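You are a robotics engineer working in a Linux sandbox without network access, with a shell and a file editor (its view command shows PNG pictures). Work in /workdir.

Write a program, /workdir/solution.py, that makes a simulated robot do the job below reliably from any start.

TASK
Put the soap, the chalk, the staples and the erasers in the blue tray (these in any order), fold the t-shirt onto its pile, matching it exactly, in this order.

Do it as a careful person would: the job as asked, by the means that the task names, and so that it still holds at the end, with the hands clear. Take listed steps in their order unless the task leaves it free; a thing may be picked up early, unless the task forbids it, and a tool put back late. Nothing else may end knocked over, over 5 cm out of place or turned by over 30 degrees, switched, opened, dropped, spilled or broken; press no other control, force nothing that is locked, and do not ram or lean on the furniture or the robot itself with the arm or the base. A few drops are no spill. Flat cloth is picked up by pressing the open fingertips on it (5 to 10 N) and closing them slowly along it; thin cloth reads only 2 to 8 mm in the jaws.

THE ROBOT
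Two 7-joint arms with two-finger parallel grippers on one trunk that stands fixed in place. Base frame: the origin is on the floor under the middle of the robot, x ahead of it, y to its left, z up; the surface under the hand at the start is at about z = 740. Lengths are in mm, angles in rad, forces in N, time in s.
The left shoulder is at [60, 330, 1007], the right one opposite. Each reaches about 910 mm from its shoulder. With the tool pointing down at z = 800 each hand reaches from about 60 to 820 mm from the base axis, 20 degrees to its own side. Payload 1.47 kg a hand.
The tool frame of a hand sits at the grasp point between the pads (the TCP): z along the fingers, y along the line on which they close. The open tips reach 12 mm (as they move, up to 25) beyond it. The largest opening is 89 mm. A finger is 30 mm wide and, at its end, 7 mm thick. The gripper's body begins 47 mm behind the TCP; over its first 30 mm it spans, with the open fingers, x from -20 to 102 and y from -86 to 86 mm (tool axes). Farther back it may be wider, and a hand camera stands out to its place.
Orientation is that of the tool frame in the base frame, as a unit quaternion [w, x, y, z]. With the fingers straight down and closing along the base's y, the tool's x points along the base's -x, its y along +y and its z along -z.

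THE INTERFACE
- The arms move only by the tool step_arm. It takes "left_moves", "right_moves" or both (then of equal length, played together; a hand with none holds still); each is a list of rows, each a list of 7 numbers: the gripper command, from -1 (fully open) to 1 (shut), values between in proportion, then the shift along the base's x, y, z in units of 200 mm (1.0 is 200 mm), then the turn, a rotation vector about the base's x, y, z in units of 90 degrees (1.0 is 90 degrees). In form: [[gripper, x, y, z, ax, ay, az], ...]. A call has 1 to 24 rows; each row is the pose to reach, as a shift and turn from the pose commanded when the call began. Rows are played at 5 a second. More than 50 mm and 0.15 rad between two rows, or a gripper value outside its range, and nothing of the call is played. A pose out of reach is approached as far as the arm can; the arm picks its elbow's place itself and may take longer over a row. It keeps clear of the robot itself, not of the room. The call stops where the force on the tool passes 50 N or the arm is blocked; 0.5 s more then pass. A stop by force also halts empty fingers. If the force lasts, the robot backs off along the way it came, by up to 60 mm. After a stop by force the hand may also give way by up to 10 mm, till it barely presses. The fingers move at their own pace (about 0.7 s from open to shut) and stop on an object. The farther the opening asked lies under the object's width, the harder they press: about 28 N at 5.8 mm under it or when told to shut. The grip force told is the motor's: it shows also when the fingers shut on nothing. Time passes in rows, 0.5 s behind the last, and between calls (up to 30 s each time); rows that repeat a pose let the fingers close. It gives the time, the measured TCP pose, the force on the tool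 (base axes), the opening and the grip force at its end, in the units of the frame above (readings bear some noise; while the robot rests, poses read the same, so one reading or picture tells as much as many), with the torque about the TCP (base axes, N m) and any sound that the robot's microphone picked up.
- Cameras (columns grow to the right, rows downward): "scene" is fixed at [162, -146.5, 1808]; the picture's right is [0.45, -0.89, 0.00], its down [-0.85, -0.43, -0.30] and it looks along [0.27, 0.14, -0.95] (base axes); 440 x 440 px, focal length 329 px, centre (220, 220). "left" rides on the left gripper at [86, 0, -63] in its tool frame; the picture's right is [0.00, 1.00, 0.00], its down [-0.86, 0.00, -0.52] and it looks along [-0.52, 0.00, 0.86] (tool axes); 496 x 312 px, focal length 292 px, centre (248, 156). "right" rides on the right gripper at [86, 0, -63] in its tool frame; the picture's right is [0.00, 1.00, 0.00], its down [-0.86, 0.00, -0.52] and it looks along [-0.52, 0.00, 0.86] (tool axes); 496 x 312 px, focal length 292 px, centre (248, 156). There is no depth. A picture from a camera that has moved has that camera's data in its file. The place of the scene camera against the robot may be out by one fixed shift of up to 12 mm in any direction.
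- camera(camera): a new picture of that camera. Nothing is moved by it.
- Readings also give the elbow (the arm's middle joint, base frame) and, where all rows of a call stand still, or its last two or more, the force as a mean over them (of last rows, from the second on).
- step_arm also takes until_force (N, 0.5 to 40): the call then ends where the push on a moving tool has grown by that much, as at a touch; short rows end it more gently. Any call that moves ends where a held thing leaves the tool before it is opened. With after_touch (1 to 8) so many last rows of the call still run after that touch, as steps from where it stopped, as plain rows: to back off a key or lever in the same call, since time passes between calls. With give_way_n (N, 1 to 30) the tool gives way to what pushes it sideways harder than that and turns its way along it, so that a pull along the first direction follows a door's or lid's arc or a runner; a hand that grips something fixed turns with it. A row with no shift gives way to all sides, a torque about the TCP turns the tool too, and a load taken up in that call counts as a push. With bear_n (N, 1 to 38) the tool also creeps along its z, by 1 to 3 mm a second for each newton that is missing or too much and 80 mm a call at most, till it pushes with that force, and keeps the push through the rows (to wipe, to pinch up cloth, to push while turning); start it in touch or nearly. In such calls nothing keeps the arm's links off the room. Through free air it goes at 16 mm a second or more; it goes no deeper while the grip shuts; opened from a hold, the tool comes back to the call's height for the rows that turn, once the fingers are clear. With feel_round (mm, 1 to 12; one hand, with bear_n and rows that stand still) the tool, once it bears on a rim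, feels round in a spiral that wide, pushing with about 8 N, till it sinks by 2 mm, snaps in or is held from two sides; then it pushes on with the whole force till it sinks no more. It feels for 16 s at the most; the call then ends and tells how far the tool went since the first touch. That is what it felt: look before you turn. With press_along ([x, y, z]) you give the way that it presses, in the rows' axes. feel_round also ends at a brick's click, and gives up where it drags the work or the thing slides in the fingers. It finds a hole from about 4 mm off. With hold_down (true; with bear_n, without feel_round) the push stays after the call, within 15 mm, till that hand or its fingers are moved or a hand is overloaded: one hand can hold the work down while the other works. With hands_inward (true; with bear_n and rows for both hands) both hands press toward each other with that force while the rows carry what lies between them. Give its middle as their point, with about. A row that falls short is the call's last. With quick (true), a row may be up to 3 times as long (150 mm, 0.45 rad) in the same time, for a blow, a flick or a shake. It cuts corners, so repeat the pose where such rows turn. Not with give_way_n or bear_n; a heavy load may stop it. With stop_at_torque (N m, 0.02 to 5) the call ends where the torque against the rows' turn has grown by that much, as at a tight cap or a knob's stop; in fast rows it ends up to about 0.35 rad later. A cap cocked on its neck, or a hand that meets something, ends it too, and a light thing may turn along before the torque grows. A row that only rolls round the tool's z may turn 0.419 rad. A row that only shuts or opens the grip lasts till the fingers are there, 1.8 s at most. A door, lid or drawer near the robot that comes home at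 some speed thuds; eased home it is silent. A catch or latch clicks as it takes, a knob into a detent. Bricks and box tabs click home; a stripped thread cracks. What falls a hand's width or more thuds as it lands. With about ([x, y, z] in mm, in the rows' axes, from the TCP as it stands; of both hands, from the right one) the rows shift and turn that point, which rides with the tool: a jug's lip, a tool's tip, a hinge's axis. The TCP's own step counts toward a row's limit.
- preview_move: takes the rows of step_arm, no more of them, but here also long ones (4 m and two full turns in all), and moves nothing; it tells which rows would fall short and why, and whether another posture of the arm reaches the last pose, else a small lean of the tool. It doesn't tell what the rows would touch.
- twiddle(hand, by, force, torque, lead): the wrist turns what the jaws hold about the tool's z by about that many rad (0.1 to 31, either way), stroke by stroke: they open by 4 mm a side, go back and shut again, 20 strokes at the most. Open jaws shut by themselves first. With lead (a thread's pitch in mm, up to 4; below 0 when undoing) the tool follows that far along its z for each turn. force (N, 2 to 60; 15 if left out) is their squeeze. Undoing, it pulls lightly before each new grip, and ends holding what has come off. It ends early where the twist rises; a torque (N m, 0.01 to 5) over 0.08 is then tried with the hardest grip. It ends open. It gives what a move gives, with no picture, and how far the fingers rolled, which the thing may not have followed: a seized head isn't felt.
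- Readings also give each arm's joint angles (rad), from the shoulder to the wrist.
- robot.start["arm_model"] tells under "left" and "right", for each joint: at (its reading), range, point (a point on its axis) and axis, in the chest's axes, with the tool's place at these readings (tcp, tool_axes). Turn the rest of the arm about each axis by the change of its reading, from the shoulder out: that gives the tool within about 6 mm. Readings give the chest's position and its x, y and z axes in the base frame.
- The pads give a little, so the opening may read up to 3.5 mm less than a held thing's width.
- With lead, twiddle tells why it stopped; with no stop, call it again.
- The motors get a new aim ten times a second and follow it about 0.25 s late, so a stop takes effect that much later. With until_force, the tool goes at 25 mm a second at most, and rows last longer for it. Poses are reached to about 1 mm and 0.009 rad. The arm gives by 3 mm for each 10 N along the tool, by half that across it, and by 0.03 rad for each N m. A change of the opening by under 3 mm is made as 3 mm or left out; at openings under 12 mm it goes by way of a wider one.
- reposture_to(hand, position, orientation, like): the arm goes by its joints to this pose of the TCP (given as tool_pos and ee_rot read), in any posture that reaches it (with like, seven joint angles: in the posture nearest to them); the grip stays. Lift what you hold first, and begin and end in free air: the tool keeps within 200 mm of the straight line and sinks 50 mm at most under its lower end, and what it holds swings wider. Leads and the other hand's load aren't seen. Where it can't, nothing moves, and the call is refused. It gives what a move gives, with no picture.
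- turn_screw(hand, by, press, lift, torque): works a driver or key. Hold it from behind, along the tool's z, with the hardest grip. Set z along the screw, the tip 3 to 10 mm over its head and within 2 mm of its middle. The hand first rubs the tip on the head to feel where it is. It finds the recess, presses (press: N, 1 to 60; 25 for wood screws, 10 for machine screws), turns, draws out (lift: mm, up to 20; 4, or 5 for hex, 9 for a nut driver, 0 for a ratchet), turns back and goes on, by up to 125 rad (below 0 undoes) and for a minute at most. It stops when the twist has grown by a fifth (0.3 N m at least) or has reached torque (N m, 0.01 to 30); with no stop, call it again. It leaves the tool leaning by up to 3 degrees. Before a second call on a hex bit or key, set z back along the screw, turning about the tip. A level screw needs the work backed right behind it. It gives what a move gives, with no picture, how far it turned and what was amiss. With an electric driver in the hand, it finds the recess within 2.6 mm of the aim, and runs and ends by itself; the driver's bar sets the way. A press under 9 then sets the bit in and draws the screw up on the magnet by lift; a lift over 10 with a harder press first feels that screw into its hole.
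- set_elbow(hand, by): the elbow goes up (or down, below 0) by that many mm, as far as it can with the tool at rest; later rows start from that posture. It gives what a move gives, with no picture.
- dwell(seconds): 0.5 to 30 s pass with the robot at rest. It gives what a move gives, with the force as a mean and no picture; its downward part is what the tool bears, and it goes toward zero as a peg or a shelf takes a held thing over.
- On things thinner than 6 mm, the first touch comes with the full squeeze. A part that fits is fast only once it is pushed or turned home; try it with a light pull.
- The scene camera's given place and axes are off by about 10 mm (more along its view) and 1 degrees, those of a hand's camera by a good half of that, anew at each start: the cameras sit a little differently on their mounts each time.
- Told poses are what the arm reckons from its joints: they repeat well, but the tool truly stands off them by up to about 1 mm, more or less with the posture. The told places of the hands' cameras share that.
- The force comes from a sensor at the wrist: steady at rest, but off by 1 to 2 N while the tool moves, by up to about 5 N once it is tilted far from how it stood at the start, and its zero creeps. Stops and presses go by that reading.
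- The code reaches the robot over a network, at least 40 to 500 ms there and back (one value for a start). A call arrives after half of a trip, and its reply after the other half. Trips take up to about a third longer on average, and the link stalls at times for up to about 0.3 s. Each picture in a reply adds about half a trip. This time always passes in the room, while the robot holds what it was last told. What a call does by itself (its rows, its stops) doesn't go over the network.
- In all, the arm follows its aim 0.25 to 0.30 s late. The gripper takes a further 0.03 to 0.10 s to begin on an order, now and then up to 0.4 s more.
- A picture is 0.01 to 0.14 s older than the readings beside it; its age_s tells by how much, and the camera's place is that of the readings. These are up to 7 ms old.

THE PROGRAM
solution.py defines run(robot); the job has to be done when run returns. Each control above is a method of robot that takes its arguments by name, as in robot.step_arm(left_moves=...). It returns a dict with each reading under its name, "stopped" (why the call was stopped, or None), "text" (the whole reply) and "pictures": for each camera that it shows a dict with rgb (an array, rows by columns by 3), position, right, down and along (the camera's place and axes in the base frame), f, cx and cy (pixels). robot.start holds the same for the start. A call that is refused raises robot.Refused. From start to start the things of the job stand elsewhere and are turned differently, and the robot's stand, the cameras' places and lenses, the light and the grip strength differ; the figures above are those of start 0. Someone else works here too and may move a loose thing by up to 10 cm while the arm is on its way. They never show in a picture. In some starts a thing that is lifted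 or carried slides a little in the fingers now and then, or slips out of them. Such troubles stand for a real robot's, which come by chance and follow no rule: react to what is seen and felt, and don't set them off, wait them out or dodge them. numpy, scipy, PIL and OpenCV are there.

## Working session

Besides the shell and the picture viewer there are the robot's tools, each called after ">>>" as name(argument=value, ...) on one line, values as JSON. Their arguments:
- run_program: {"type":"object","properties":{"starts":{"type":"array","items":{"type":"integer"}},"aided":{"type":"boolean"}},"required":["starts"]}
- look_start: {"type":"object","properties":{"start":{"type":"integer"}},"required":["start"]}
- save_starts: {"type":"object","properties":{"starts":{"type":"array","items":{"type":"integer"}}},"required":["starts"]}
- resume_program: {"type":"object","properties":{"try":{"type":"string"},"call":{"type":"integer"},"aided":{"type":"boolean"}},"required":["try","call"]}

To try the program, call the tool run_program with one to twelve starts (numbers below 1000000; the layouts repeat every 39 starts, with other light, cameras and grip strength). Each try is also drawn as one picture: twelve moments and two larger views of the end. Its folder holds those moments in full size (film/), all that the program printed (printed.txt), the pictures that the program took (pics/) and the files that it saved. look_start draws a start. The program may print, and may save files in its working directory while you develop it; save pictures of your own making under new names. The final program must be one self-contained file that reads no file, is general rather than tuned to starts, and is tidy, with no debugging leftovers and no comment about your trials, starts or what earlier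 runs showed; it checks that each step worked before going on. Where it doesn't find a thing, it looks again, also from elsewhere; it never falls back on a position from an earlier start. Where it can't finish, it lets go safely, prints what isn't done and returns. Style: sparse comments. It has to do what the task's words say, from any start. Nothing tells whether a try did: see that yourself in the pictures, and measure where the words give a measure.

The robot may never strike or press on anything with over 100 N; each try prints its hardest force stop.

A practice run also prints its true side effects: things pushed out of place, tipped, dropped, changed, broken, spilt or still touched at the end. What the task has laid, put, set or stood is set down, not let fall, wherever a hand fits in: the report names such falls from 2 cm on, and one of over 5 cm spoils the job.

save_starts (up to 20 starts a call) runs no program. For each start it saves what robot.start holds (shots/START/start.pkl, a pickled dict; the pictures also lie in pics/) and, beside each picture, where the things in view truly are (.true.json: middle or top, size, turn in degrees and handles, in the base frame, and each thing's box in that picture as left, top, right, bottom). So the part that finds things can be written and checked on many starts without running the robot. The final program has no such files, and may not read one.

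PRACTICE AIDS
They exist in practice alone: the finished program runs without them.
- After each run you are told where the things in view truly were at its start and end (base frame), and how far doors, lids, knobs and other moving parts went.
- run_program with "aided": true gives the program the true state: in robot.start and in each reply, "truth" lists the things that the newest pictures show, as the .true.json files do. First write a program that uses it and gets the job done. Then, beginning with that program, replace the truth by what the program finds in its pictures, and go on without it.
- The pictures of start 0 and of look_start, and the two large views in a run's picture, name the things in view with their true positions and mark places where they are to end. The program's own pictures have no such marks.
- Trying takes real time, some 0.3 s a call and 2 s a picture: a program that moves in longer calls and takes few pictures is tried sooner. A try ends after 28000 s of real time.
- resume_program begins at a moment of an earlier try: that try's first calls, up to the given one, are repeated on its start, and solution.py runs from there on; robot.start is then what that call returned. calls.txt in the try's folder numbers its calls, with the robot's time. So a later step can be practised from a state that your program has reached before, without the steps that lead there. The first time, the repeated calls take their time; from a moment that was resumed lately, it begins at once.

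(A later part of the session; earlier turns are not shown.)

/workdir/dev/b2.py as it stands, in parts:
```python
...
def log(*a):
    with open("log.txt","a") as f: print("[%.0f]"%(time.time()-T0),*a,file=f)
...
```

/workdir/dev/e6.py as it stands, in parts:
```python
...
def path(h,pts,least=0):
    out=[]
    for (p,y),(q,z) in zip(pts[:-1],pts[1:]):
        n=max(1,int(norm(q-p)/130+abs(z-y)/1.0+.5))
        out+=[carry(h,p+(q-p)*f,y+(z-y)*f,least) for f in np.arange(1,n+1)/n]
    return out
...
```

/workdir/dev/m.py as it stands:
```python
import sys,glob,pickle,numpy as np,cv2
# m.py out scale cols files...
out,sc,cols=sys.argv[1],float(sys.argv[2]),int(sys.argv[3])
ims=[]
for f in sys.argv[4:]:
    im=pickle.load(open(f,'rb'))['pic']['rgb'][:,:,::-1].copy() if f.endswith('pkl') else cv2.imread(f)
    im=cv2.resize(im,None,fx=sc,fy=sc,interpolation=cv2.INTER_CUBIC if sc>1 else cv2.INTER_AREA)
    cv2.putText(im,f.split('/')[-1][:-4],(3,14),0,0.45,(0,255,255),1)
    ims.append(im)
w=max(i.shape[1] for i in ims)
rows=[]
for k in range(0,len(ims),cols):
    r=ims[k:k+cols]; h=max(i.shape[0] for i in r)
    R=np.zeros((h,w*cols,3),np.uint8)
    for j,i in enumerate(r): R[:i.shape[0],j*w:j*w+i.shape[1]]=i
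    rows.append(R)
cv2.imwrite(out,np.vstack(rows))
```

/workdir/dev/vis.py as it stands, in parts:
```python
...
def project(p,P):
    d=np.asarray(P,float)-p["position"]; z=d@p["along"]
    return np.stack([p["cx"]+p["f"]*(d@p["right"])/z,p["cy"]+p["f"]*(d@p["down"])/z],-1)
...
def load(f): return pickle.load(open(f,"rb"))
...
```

View /workdir/v/a.png

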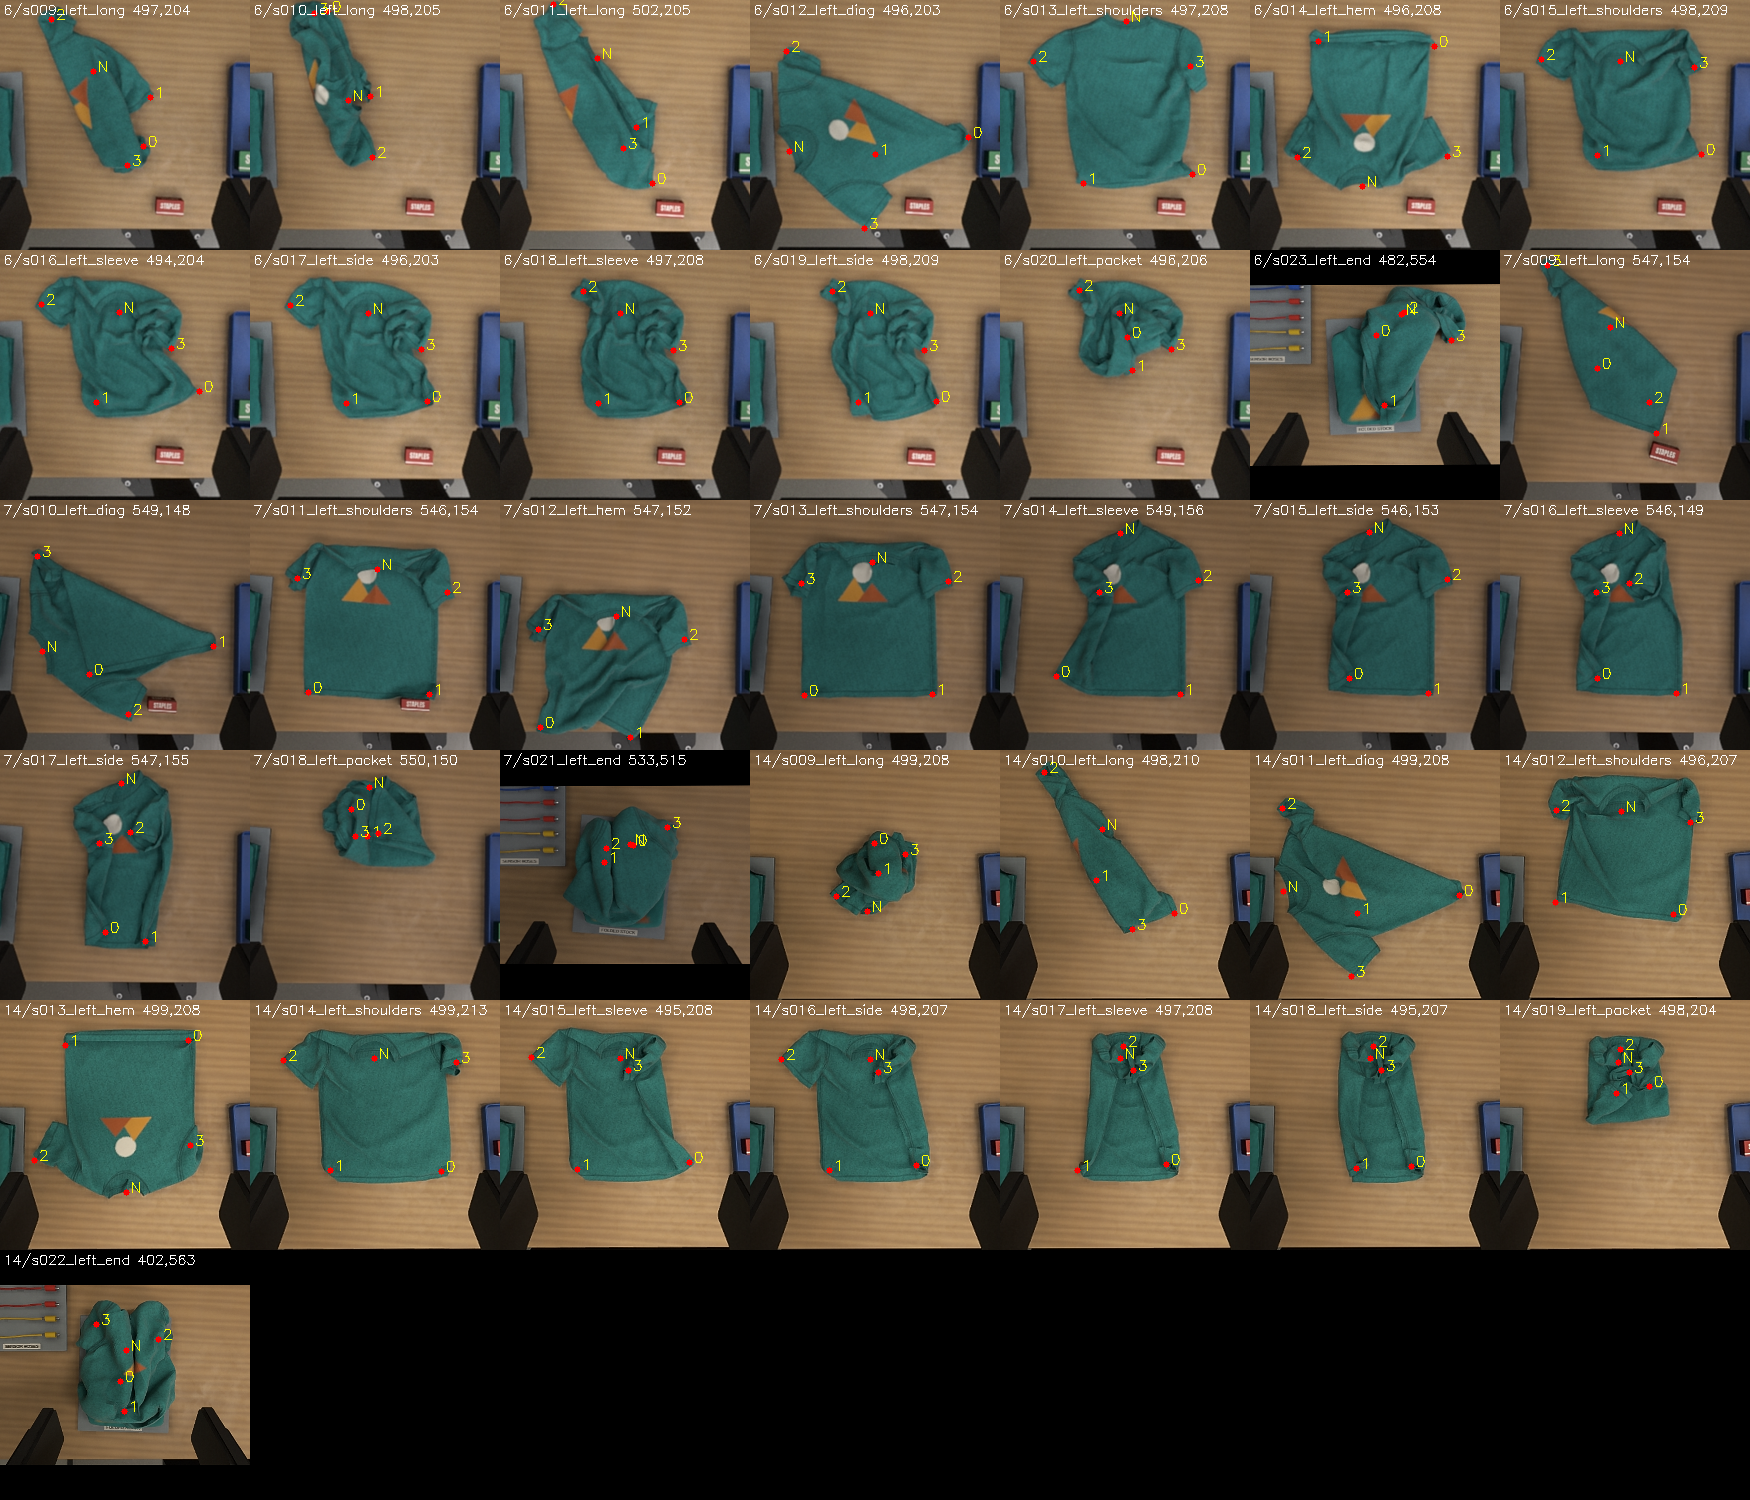

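View /workdir/v/b.png

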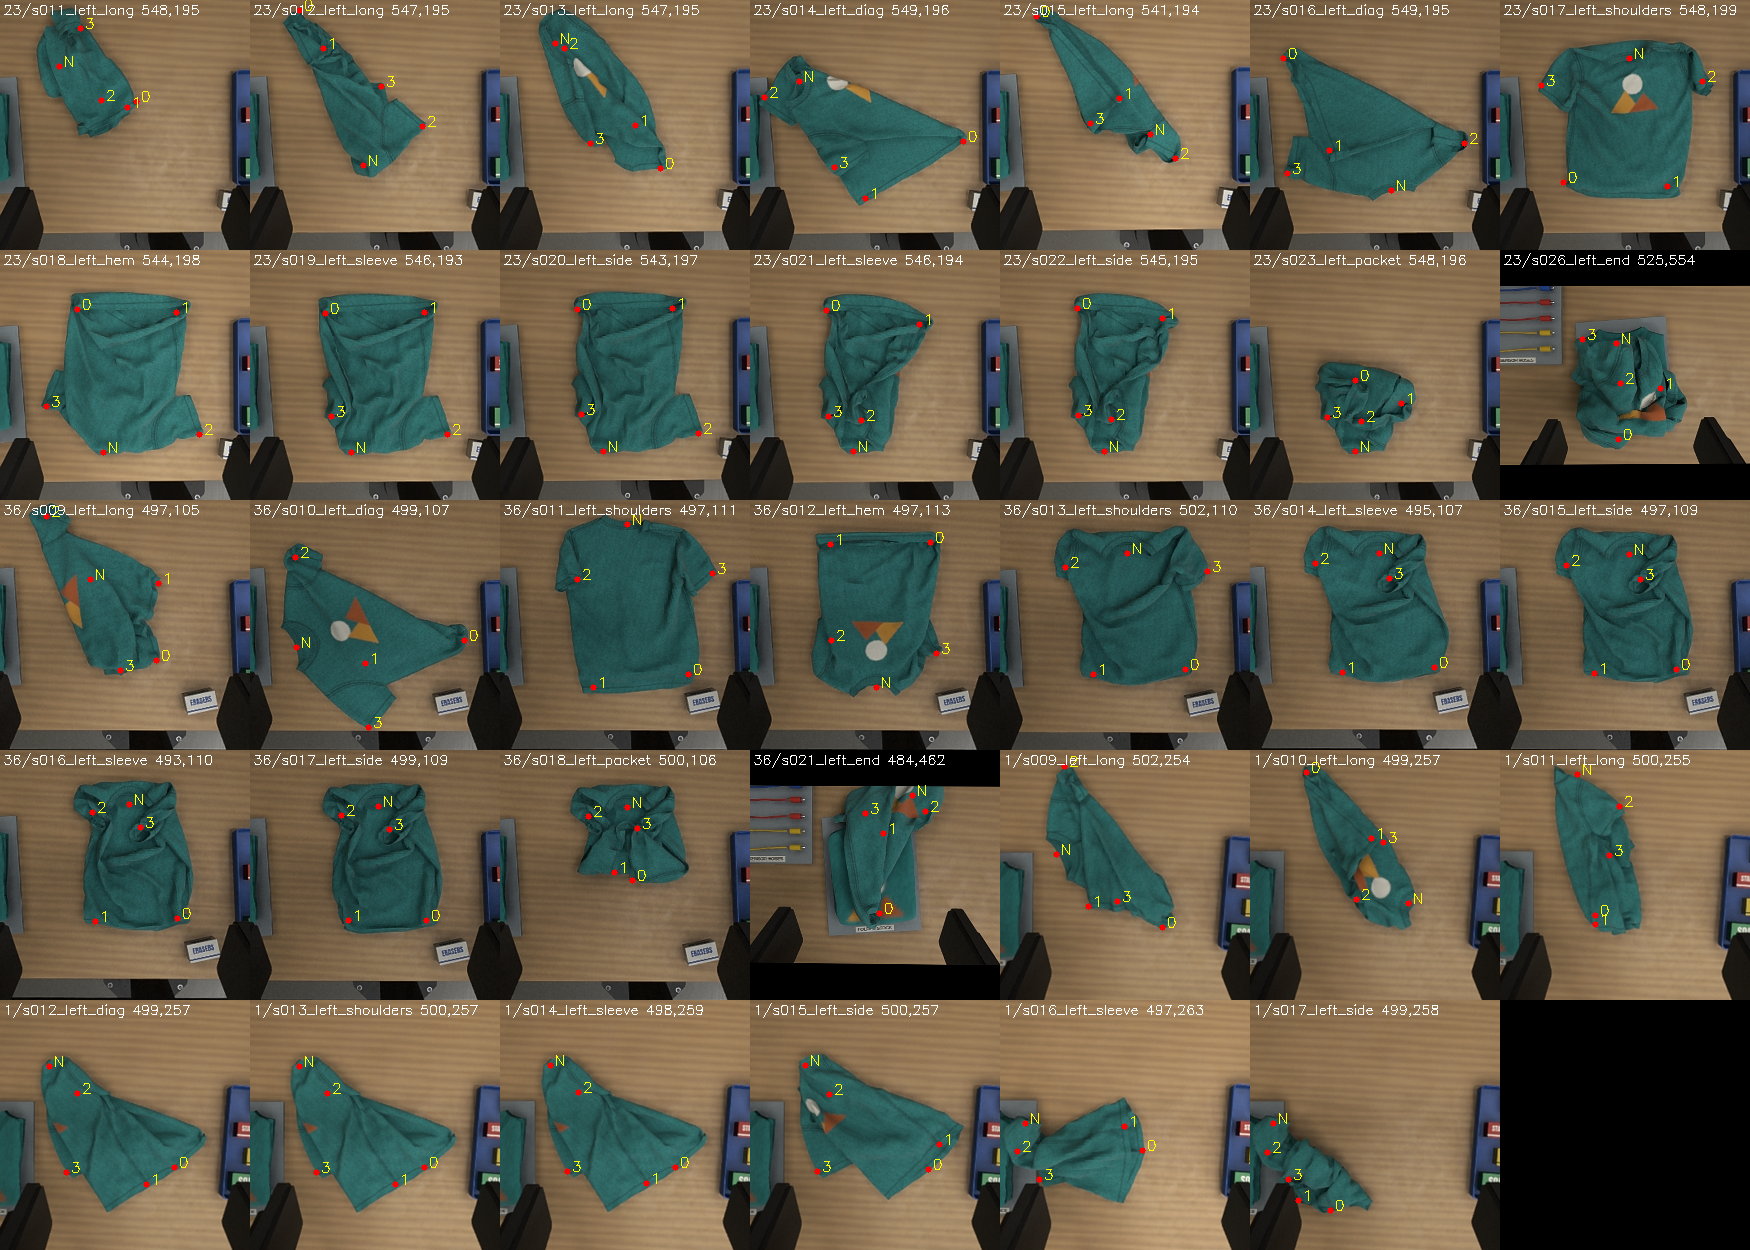

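View /workdir/v/c.png

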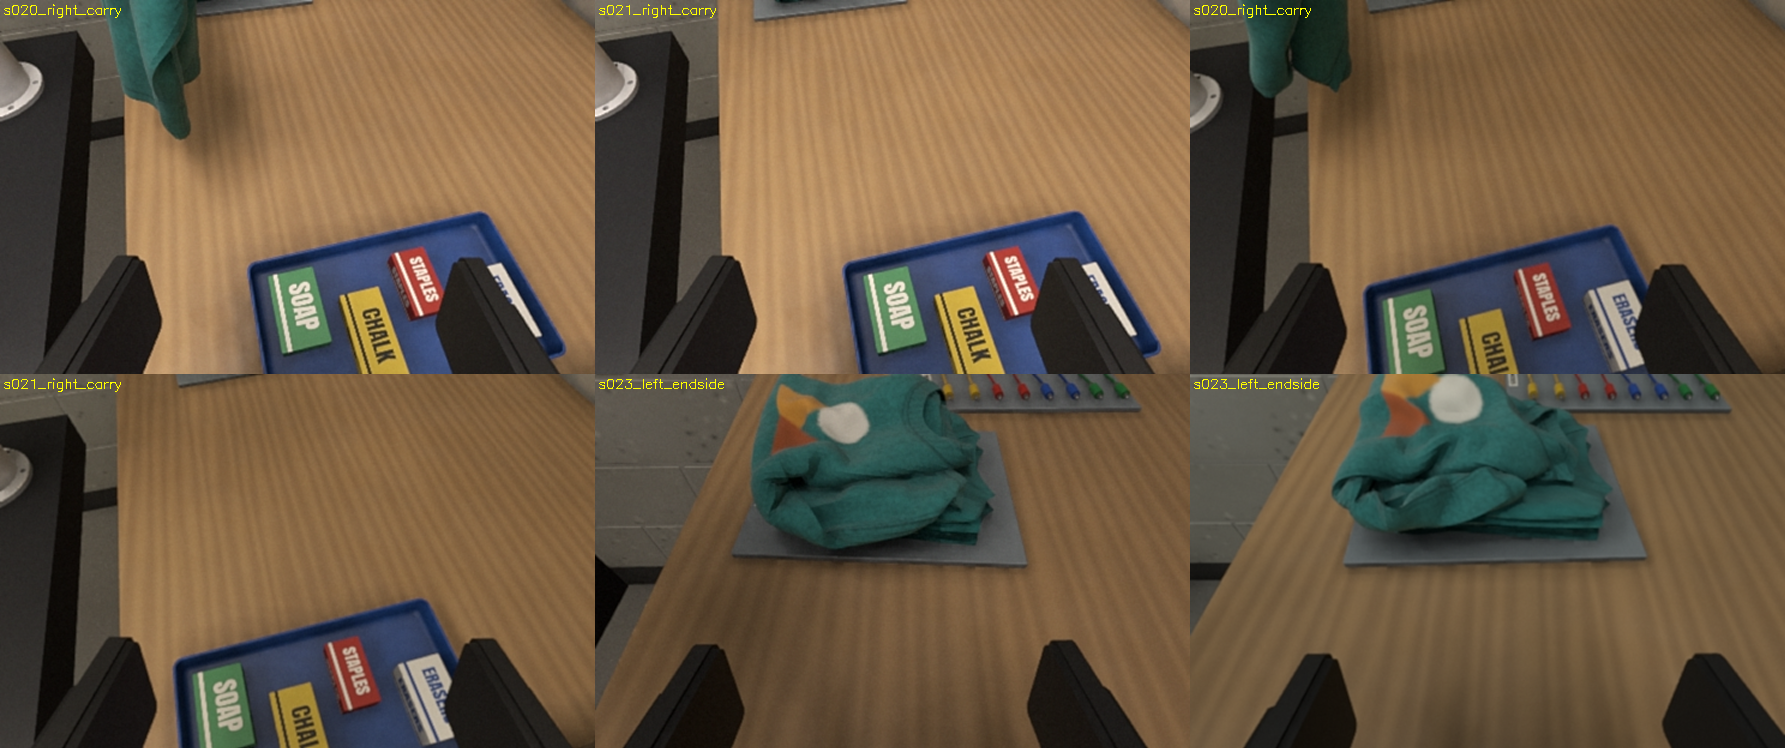

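```bash
cd /workdir; ls runs/008_start18 | tr '\n' ' '; ls runs/008_start*/s*.pkl | sed 's/.*_left_//;s/.*_right_//' | sort | uniq -c; sed -n '/^def run/,$p' dev/e5.py
```

```text
calls.txt film film.png log.txt pics printed.txt s001_right_hang.pkl s002_scene_hung.pkl s003_left_diag.pkl s004_scene_hung.pkl s005_left_side.pkl s006_scene_hung.pkl s007_left_hem.pkl solution.py      12 diag.pkl
     12 hang.pkl
     12 hem.pkl
      1 runs/008_start0/s002_scene_hung.pkl
      1 runs/008_start0/s004_scene_hung.pkl
      1 runs/008_start0/s006_scene_hung.pkl
      1 runs/008_start1/s002_scene_hung.pkl
      1 runs/008_start1/s004_scene_hung.pkl
      1 runs/008_start1/s006_scene_hung.pkl
      1 runs/008_start14/s002_scene_hung.pkl
      1 runs/008_start14/s004_scene_hung.pkl
      1 runs/008_start14/s006_scene_hung.pkl
      1 runs/008_start18/s002_scene_hung.pkl
      1 runs/008_start18/s004_scene_hung.pkl
      1 runs/008_start18/s006_scene_hung.pkl
      1 runs/008_start19/s002_scene_hung.pkl
      1 runs/008_start19/s004_scene_hung.pkl
      1 runs/008_start19/s006_scene_hung.pkl
      1 runs/008_start23/s002_scene_hung.pkl
      1 runs/008_start23/s004_scene_hung.pkl
      1 runs/008_start23/s006_scene_hung.pkl
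      1 runs/008_start29/s002_scene_hung.pkl
      1 runs/008_start29/s004_scene_hung.pkl
      1 runs/008_start29/s006_scene_hung.pkl
      1 runs/008_start3/s002_scene_hung.pkl
      1 runs/008_start3/s004_scene_hung.pkl
      1 runs/008_start3/s006_scene_hung.pkl
      1 runs/008_start36/s002_scene_hung.pkl
      1 runs/008_start36/s004_scene_hung.pkl
      1 runs/008_start36/s006_scene_hung.pkl
      1 runs/008_start6/s002_scene_hung.pkl
      1 runs/008_start6/s004_scene_hung.pkl
      1 runs/008_start6/s006_scene_hung.pkl
      1 runs/008_start7/s002_scene_hung.pkl
      1 runs/008_start7/s004_scene_hung.pkl
      1 runs/008_start7/s006_scene_hung.pkl
      1 runs/008_start9/s002_scene_hung.pkl
      1 runs/008_start9/s004_scene_hung.pkl
      1 runs/008_start9/s006_scene_hung.pkl
     12 side.pkl
def run(robot):
    A = Arms(robot)
    S=tshirt(robot.start); c=np.array(S["centre"])
    sx,sy=round(c[0]/50)*50,round(c[1]/25)*25
    setup(A); boxes_aided(A)
    pinch(A,{"left":corner_spot(S,2,12)},width=40)
    H=np.array([max(480,sx-120),sy-80,1290.])
    A.go(left=[(V(A.p["left"],950),),hold_pose("left",H,tilt=0.9)], right=([H[0]-60,H[1]-430,1050],lean(1.2,1.57+0.3),-1),hold=4)
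    status(A,"lifted")
    S=shirt(A,"right","hang"); log(S["own_corners"])
    C=np.array(S["own_corners"]); k=int(np.argmin(C[:,2]-[30,30,0,0])); low=C[k]
    R=lean(0.9,1.15); z=R.apply([0,0,1.]); tgt=low+[0,0,15]-z*8
    A.go(right=[(tgt-130*z,R,grip_for(70)),(tgt,)]); A.go(right=(None,None,1)); status(A,"grab")
    D=np.linalg.norm(tips(A,"left")-tips(A,"right"))
    edge=sx-300; yc=sy-20
    away=sy%50==0
    x0,x1=(max(edge+10,300),max(edge+10,300)+300) if away else (max(edge+30,330)+320,max(edge+30,330))
    m=np.array([H[0],yc,1100])
    A.go(left=hold_pose("left",m+[0,D/2-20,0],az=-0.5,tilt=0.6),right=hold_pose("right",m-[0,D/2-20,0],az=0.5,tilt=0.6))
    lay(A,D-5,yc,x0,x1,260)
    ctr=[max(edge,280)+210,sy-10]
    S=look(A,ctr,"diag")
    j={0:3,1:2,2:1,3:0}[k]
    two(A,S,k,j)
    x0,x1=(max(edge+10,300),max(edge+10,300)+370) if away else (max(edge+30,330)+370,max(edge+30,330))
    lay(A,245,yc,x0,x1,350)
    S=look(A,ctr,"side")
    two(A,S,0,1)
    lay(A,245,yc,x0,x1,350)
    S=look(A,ctr,"hem")
```

```bash
cd /workdir; python3 dev/vis.py v/a.png 2.4 6 $(for s in 0 1 3 6 7 9 14 18 19 23 29 36; do ls runs/008_start$s/s*_left_{diag,side}.pkl; done)
```

```text
(no output)
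```

View /workdir/v/a.png

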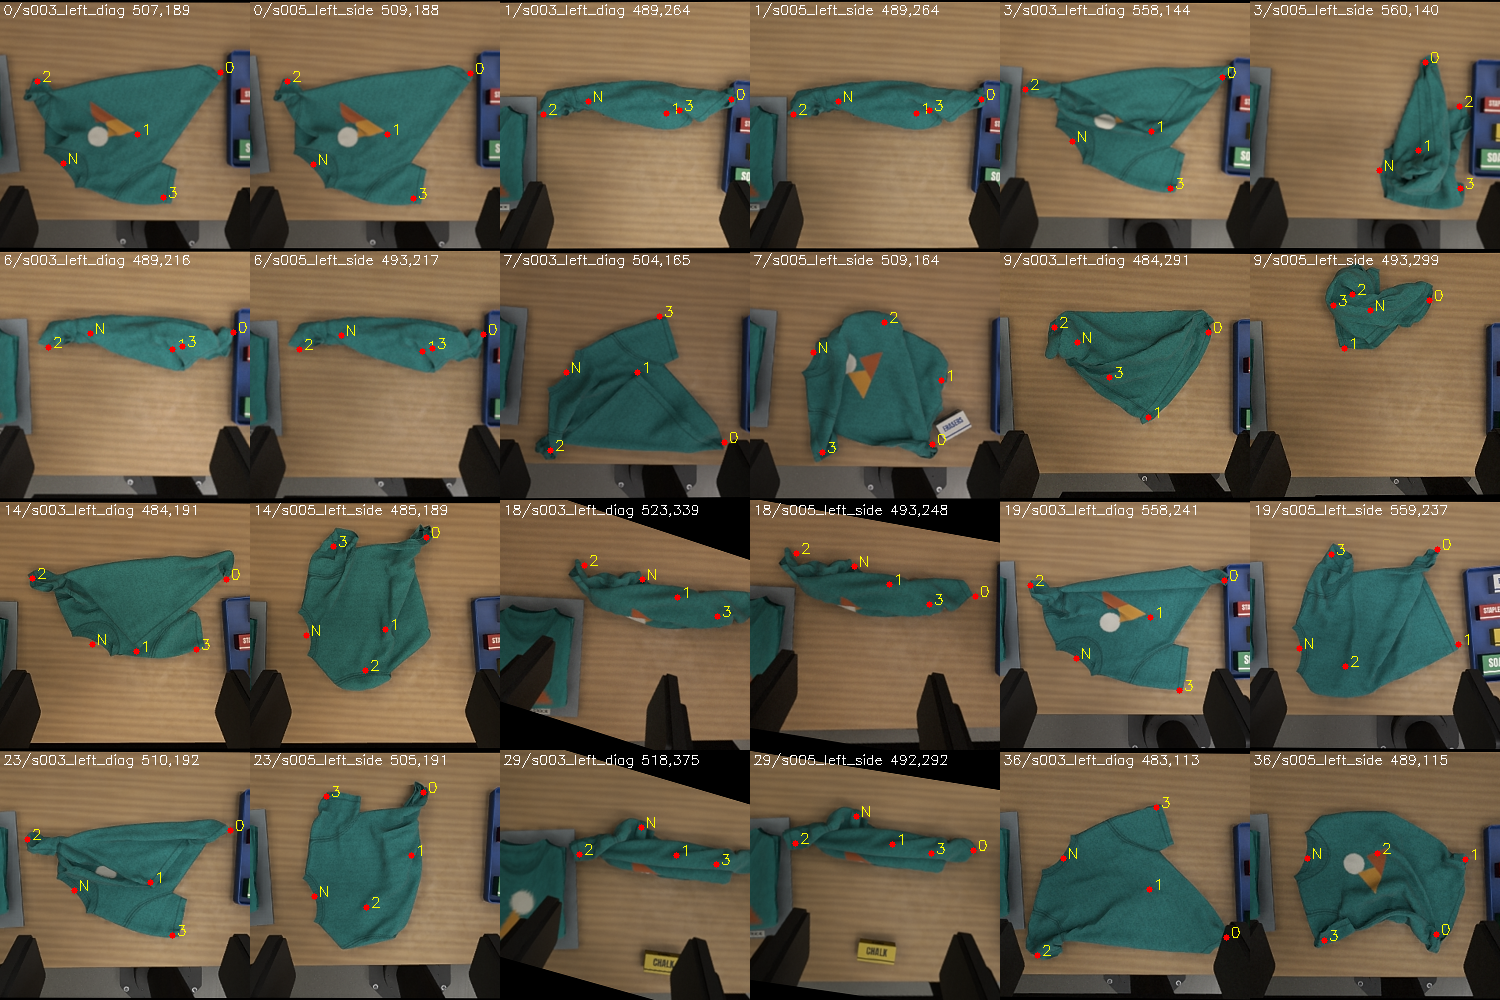

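```bash
cd /workdir; python3 dev/m.py v/c.png 1.0 4 runs/009_start0/s00[1-8]*.pkl runs/009_start19/s00[1-2]*.pkl runs/009_start9/s00[1-2]*.pkl runs/009_start7/s00[1-7]*.pkl; python3 - <<'E'
import pickle
d=pickle.load(open('runs/009_start0/s001_left_cal0.pkl','rb'))
print({k:v for k,v in d['pic'].items() if k!='rgb'})
for t in d['truth']: print(t)
E
```

```text
{'position': array([ 448.8,  219.3, 1329.6]), 'right': array([ 1.e-04, -1.e+00, -6.e-04]), 'down': array([-1.0e+00, -1.0e-04, -2.5e-03]), 'along': array([ 2.5e-03,  6.0e-04, -1.0e+00]), 'f': 292.3, 'cx': 248.0, 'cy': 156.0, 'age_s': 0.031}
{'name': 'soap', 'centre': [382.0, 377.0, 754.0], 'size': [72.0, 46.0, 28.0], 'yaw': -98.0, 'tilt': 0, 'foot_top_z': [740.0, 768.0]}
{'name': 'soft tray', 'top': [518.0, -132.0, 744.0], 'size': [144.0, 264.0], 'yaw': -88.0}
{'name': 'chalk', 'centre': [403.0, 259.0, 752.0], 'size': [84.0, 40.0, 24.0], 'yaw': -92.0, 'tilt': 0, 'foot_top_z': [740.0, 764.0]}
{'name': 'staples', 'centre': [369.0, 123.0, 753.0], 'size': [64.0, 36.0, 26.0], 'yaw': -116.0, 'tilt': 0, 'foot_top_z': [740.0, 766.0]}
{'name': 'erasers', 'centre': [397.0, 20.0, 755.0], 'size': [70.0, 42.0, 30.0], 'yaw': -94.0, 'tilt': 0, 'foot_top_z': [740.0, 770.0]}
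{'name': 'teal t-shirt', 'centre': [597.0, 204.0, 772.0], 'corners': [[498.0, 248.0, 742.0], [668.0, 105.0, 744.0], [698.0, 153.0, 744.0], [549.0, 321.0, 748.0]], 'top_z': 851.0, 'own_corners': [[676.0, 209.0, 741.0], [604.0, 200.0, 741.0], [547.0, 302.0, 741.0], [652.0, 127.0, 741.0]], 'lies_open': 0.2, 'neck': [513.0, 226.0, 745.0]}
{'name': 'blue tray', 'centre': [518.0, -132.0, 755.0], 'size': [150.0, 270.0, 30.0], 'yaw': -88.0, 'tilt': 0, 'foot_top_z': [740.0, 770.0]}
{'name': 'soft goods tote', 'centre': [712.0, -340.0, 785.0], 'size': [215.0, 300.0, 90.0], 'yaw': -90.0, 'tilt': 0, 'foot_top_z': [740.0, 830.0]}
```

View /workdir/v/c.png

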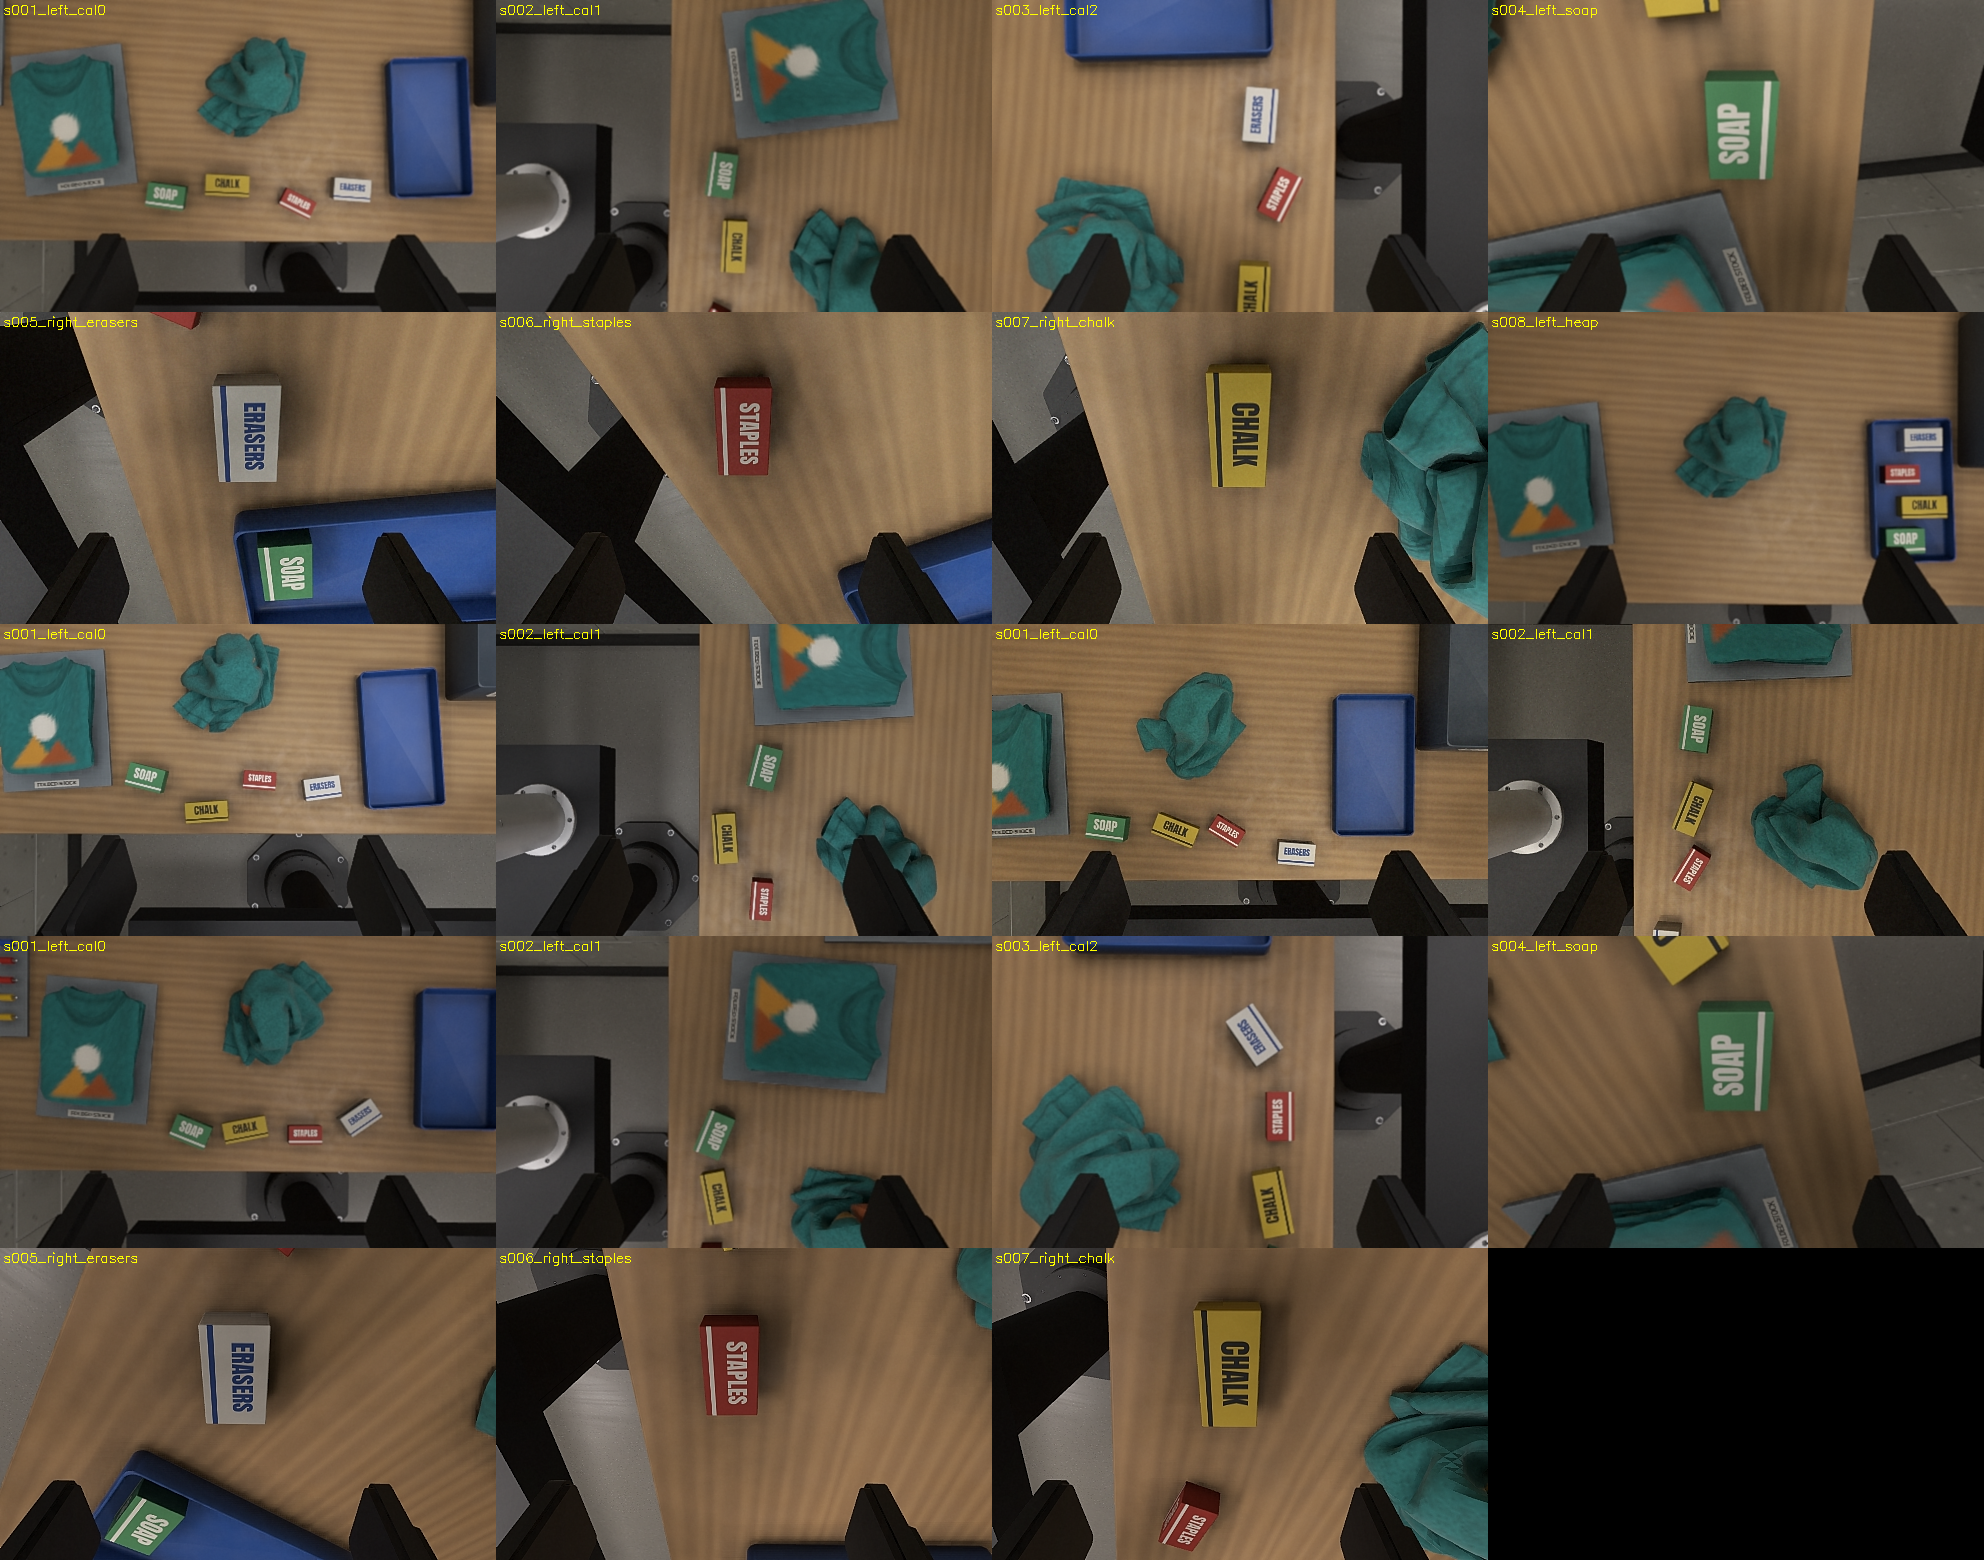

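```bash
cd /workdir; cat > dev/col.py <<'E'
import glob,pickle,numpy as np,cv2,sys
sys.path.insert(0,'dev')
from vis import project,load
import matplotlib
E
python3 -c "import matplotlib" 2>&1; cat > dev/col.py <<'E'
import glob,pickle,numpy as np,cv2,sys
sys.path.insert(0,'dev')
from vis import project,load
from collections import defaultdict
S=defaultdict(list); W=[]
for f in sorted(glob.glob('runs/009_start*/s00[1-8]*.pkl')):
    d=load(f); p=d['pic']; im=cv2.GaussianBlur(p['rgb'].astype(np.float32),(0,0),0.8)+4
    r,g,b=im.transpose(2,0,1); A=np.log(r/g); B=np.log(b/g); L=np.log(g)
    w=(A>0.12)&(A<0.5)&(B<-0.15)&(B>-0.7)&(g>45)
    w0=np.array([np.median(A[w]),np.median(B[w]),np.median(L[w])]); W.append(w0)
    F=np.stack([A,B,L],-1)-w0
    def add(n,c,sz,yaw,z,k=0.42):
        a=np.radians(yaw); u=np.array([np.cos(a),np.sin(a)]); v=np.array([-u[1],u[0]])
        P=[[*(c[:2]+u*i*sz[0]+v*j*sz[1]),z] for i in np.linspace(-k,k,12) for j in np.linspace(-k,k,9)]
        uv=project(p,P).astype(int)
        if (uv<0).any() or (uv[:,0]>495).any() or (uv[:,1]>215).any(): return
        S[n].append(F[uv[:,1],uv[:,0]])
    for t in d['truth']:
        n=t['name']
        if n in('soap','chalk','staples','erasers'): add(n,np.array(t['centre']),t['size'],t['yaw'],t['foot_top_z'][1])
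        if n=='blue tray' and 'cal' in f: add(n,np.array(t['centre']),t['size'],t['yaw'],760)
        if n=='teal t-shirt': add(n,np.array(t['centre']),[70,70],0,800)
        if n=='folded teal t-shirt': add('pile',np.array(t['centre']),t['size'],t['yaw'],790)
    S['all'].append(F[::7,::7].reshape(-1,3))
W=np.array(W); print(W.min(0),W.max(0))
img=np.zeros((700,700,3),np.uint8)
col={'all':(90,90,90),'pile':(200,0,200),'teal t-shirt':(200,200,0),'blue tray':(255,80,0),'soap':(0,255,0),'chalk':(0,255,255),'staples':(0,0,255),'erasers':(255,255,255)}
for n,c in col.items():
    X=np.vstack(S[n]); print(n,np.percentile(X,[5,25,50,75,95],axis=0).T.round(2).tolist())
    u=np.clip((X[:,0]+1.8)*200,0,699).astype(int); v=np.clip((1.8-X[:,1])*200,0,699).astype(int); img[v,u]=c
for k in np.arange(-1.5,1.6,.5):
    cv2.line(img,(int((k+1.8)*200),0),(int((k+1.8)*200),699),(50,50,50)); cv2.line(img,(0,int((1.8-k)*200)),(699,int((1.8-k)*200)),(50,50,50))
    cv2.putText(img,'%.1f'%k,(int((k+1.8)*200),690),0,.4,(255,255,255)); cv2.putText(img,'%.1f'%k,(2,int((1.8-k)*200)),0,.4,(255,255,255))
cv2.imwrite('v/c.png',img)
E
python3 dev/col.py
```

```text
Traceback (most recent call last):
  File "<string>", line 1, in <module>
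    import matplotlib
ModuleNotFoundError: No module named 'matplotlib'
[ 0.18832123 -0.39557338  4.443979  ] [ 0.2623262  -0.28260016  4.9788637 ]
all [[-0.84, -0.19, -0.02, 0.0, 0.02], [-0.03, -0.0, 0.04, 0.26, 0.41], [-1.74, -0.47, -0.12, 0.03, 0.17]]
pile [[-1.09, -1.06, -1.02, -0.41, 0.12], [-0.23, 0.28, 0.29, 0.3, 0.34], [-0.42, -0.28, -0.22, -0.14, 0.14]]
teal t-shirt [[-0.95, -0.93, -0.92, -0.86, -0.73], [0.26, 0.28, 0.29, 0.29, 0.3], [-0.61, -0.21, -0.1, -0.04, 0.02]]
blue tray [[-0.79, -0.51, -0.46, -0.43, -0.4], [0.69, 0.73, 0.75, 0.79, 0.98], [-1.17, -0.37, -0.25, -0.19, -0.11]]
soap [[-0.72, -0.64, -0.42, -0.27, -0.2], [-0.05, -0.02, 0.06, 0.22, 0.27], [-0.15, 0.06, 0.17, 0.42, 0.55]]
chalk [[-0.15, -0.09, -0.08, -0.06, -0.02], [-0.59, -0.51, -0.41, -0.25, 0.1], [-0.87, -0.16, 0.12, 0.25, 0.38]]
staples [[-0.14, -0.02, 0.23, 0.54, 0.7], [0.09, 0.19, 0.23, 0.26, 0.34], [-0.9, -0.56, -0.29, 0.24, 0.45]]
erasers [[-0.34, -0.24, -0.2, -0.19, -0.12], [0.2, 0.26, 0.3, 0.42, 0.62], [-0.55, 0.1, 0.29, 0.49, 0.56]]
```

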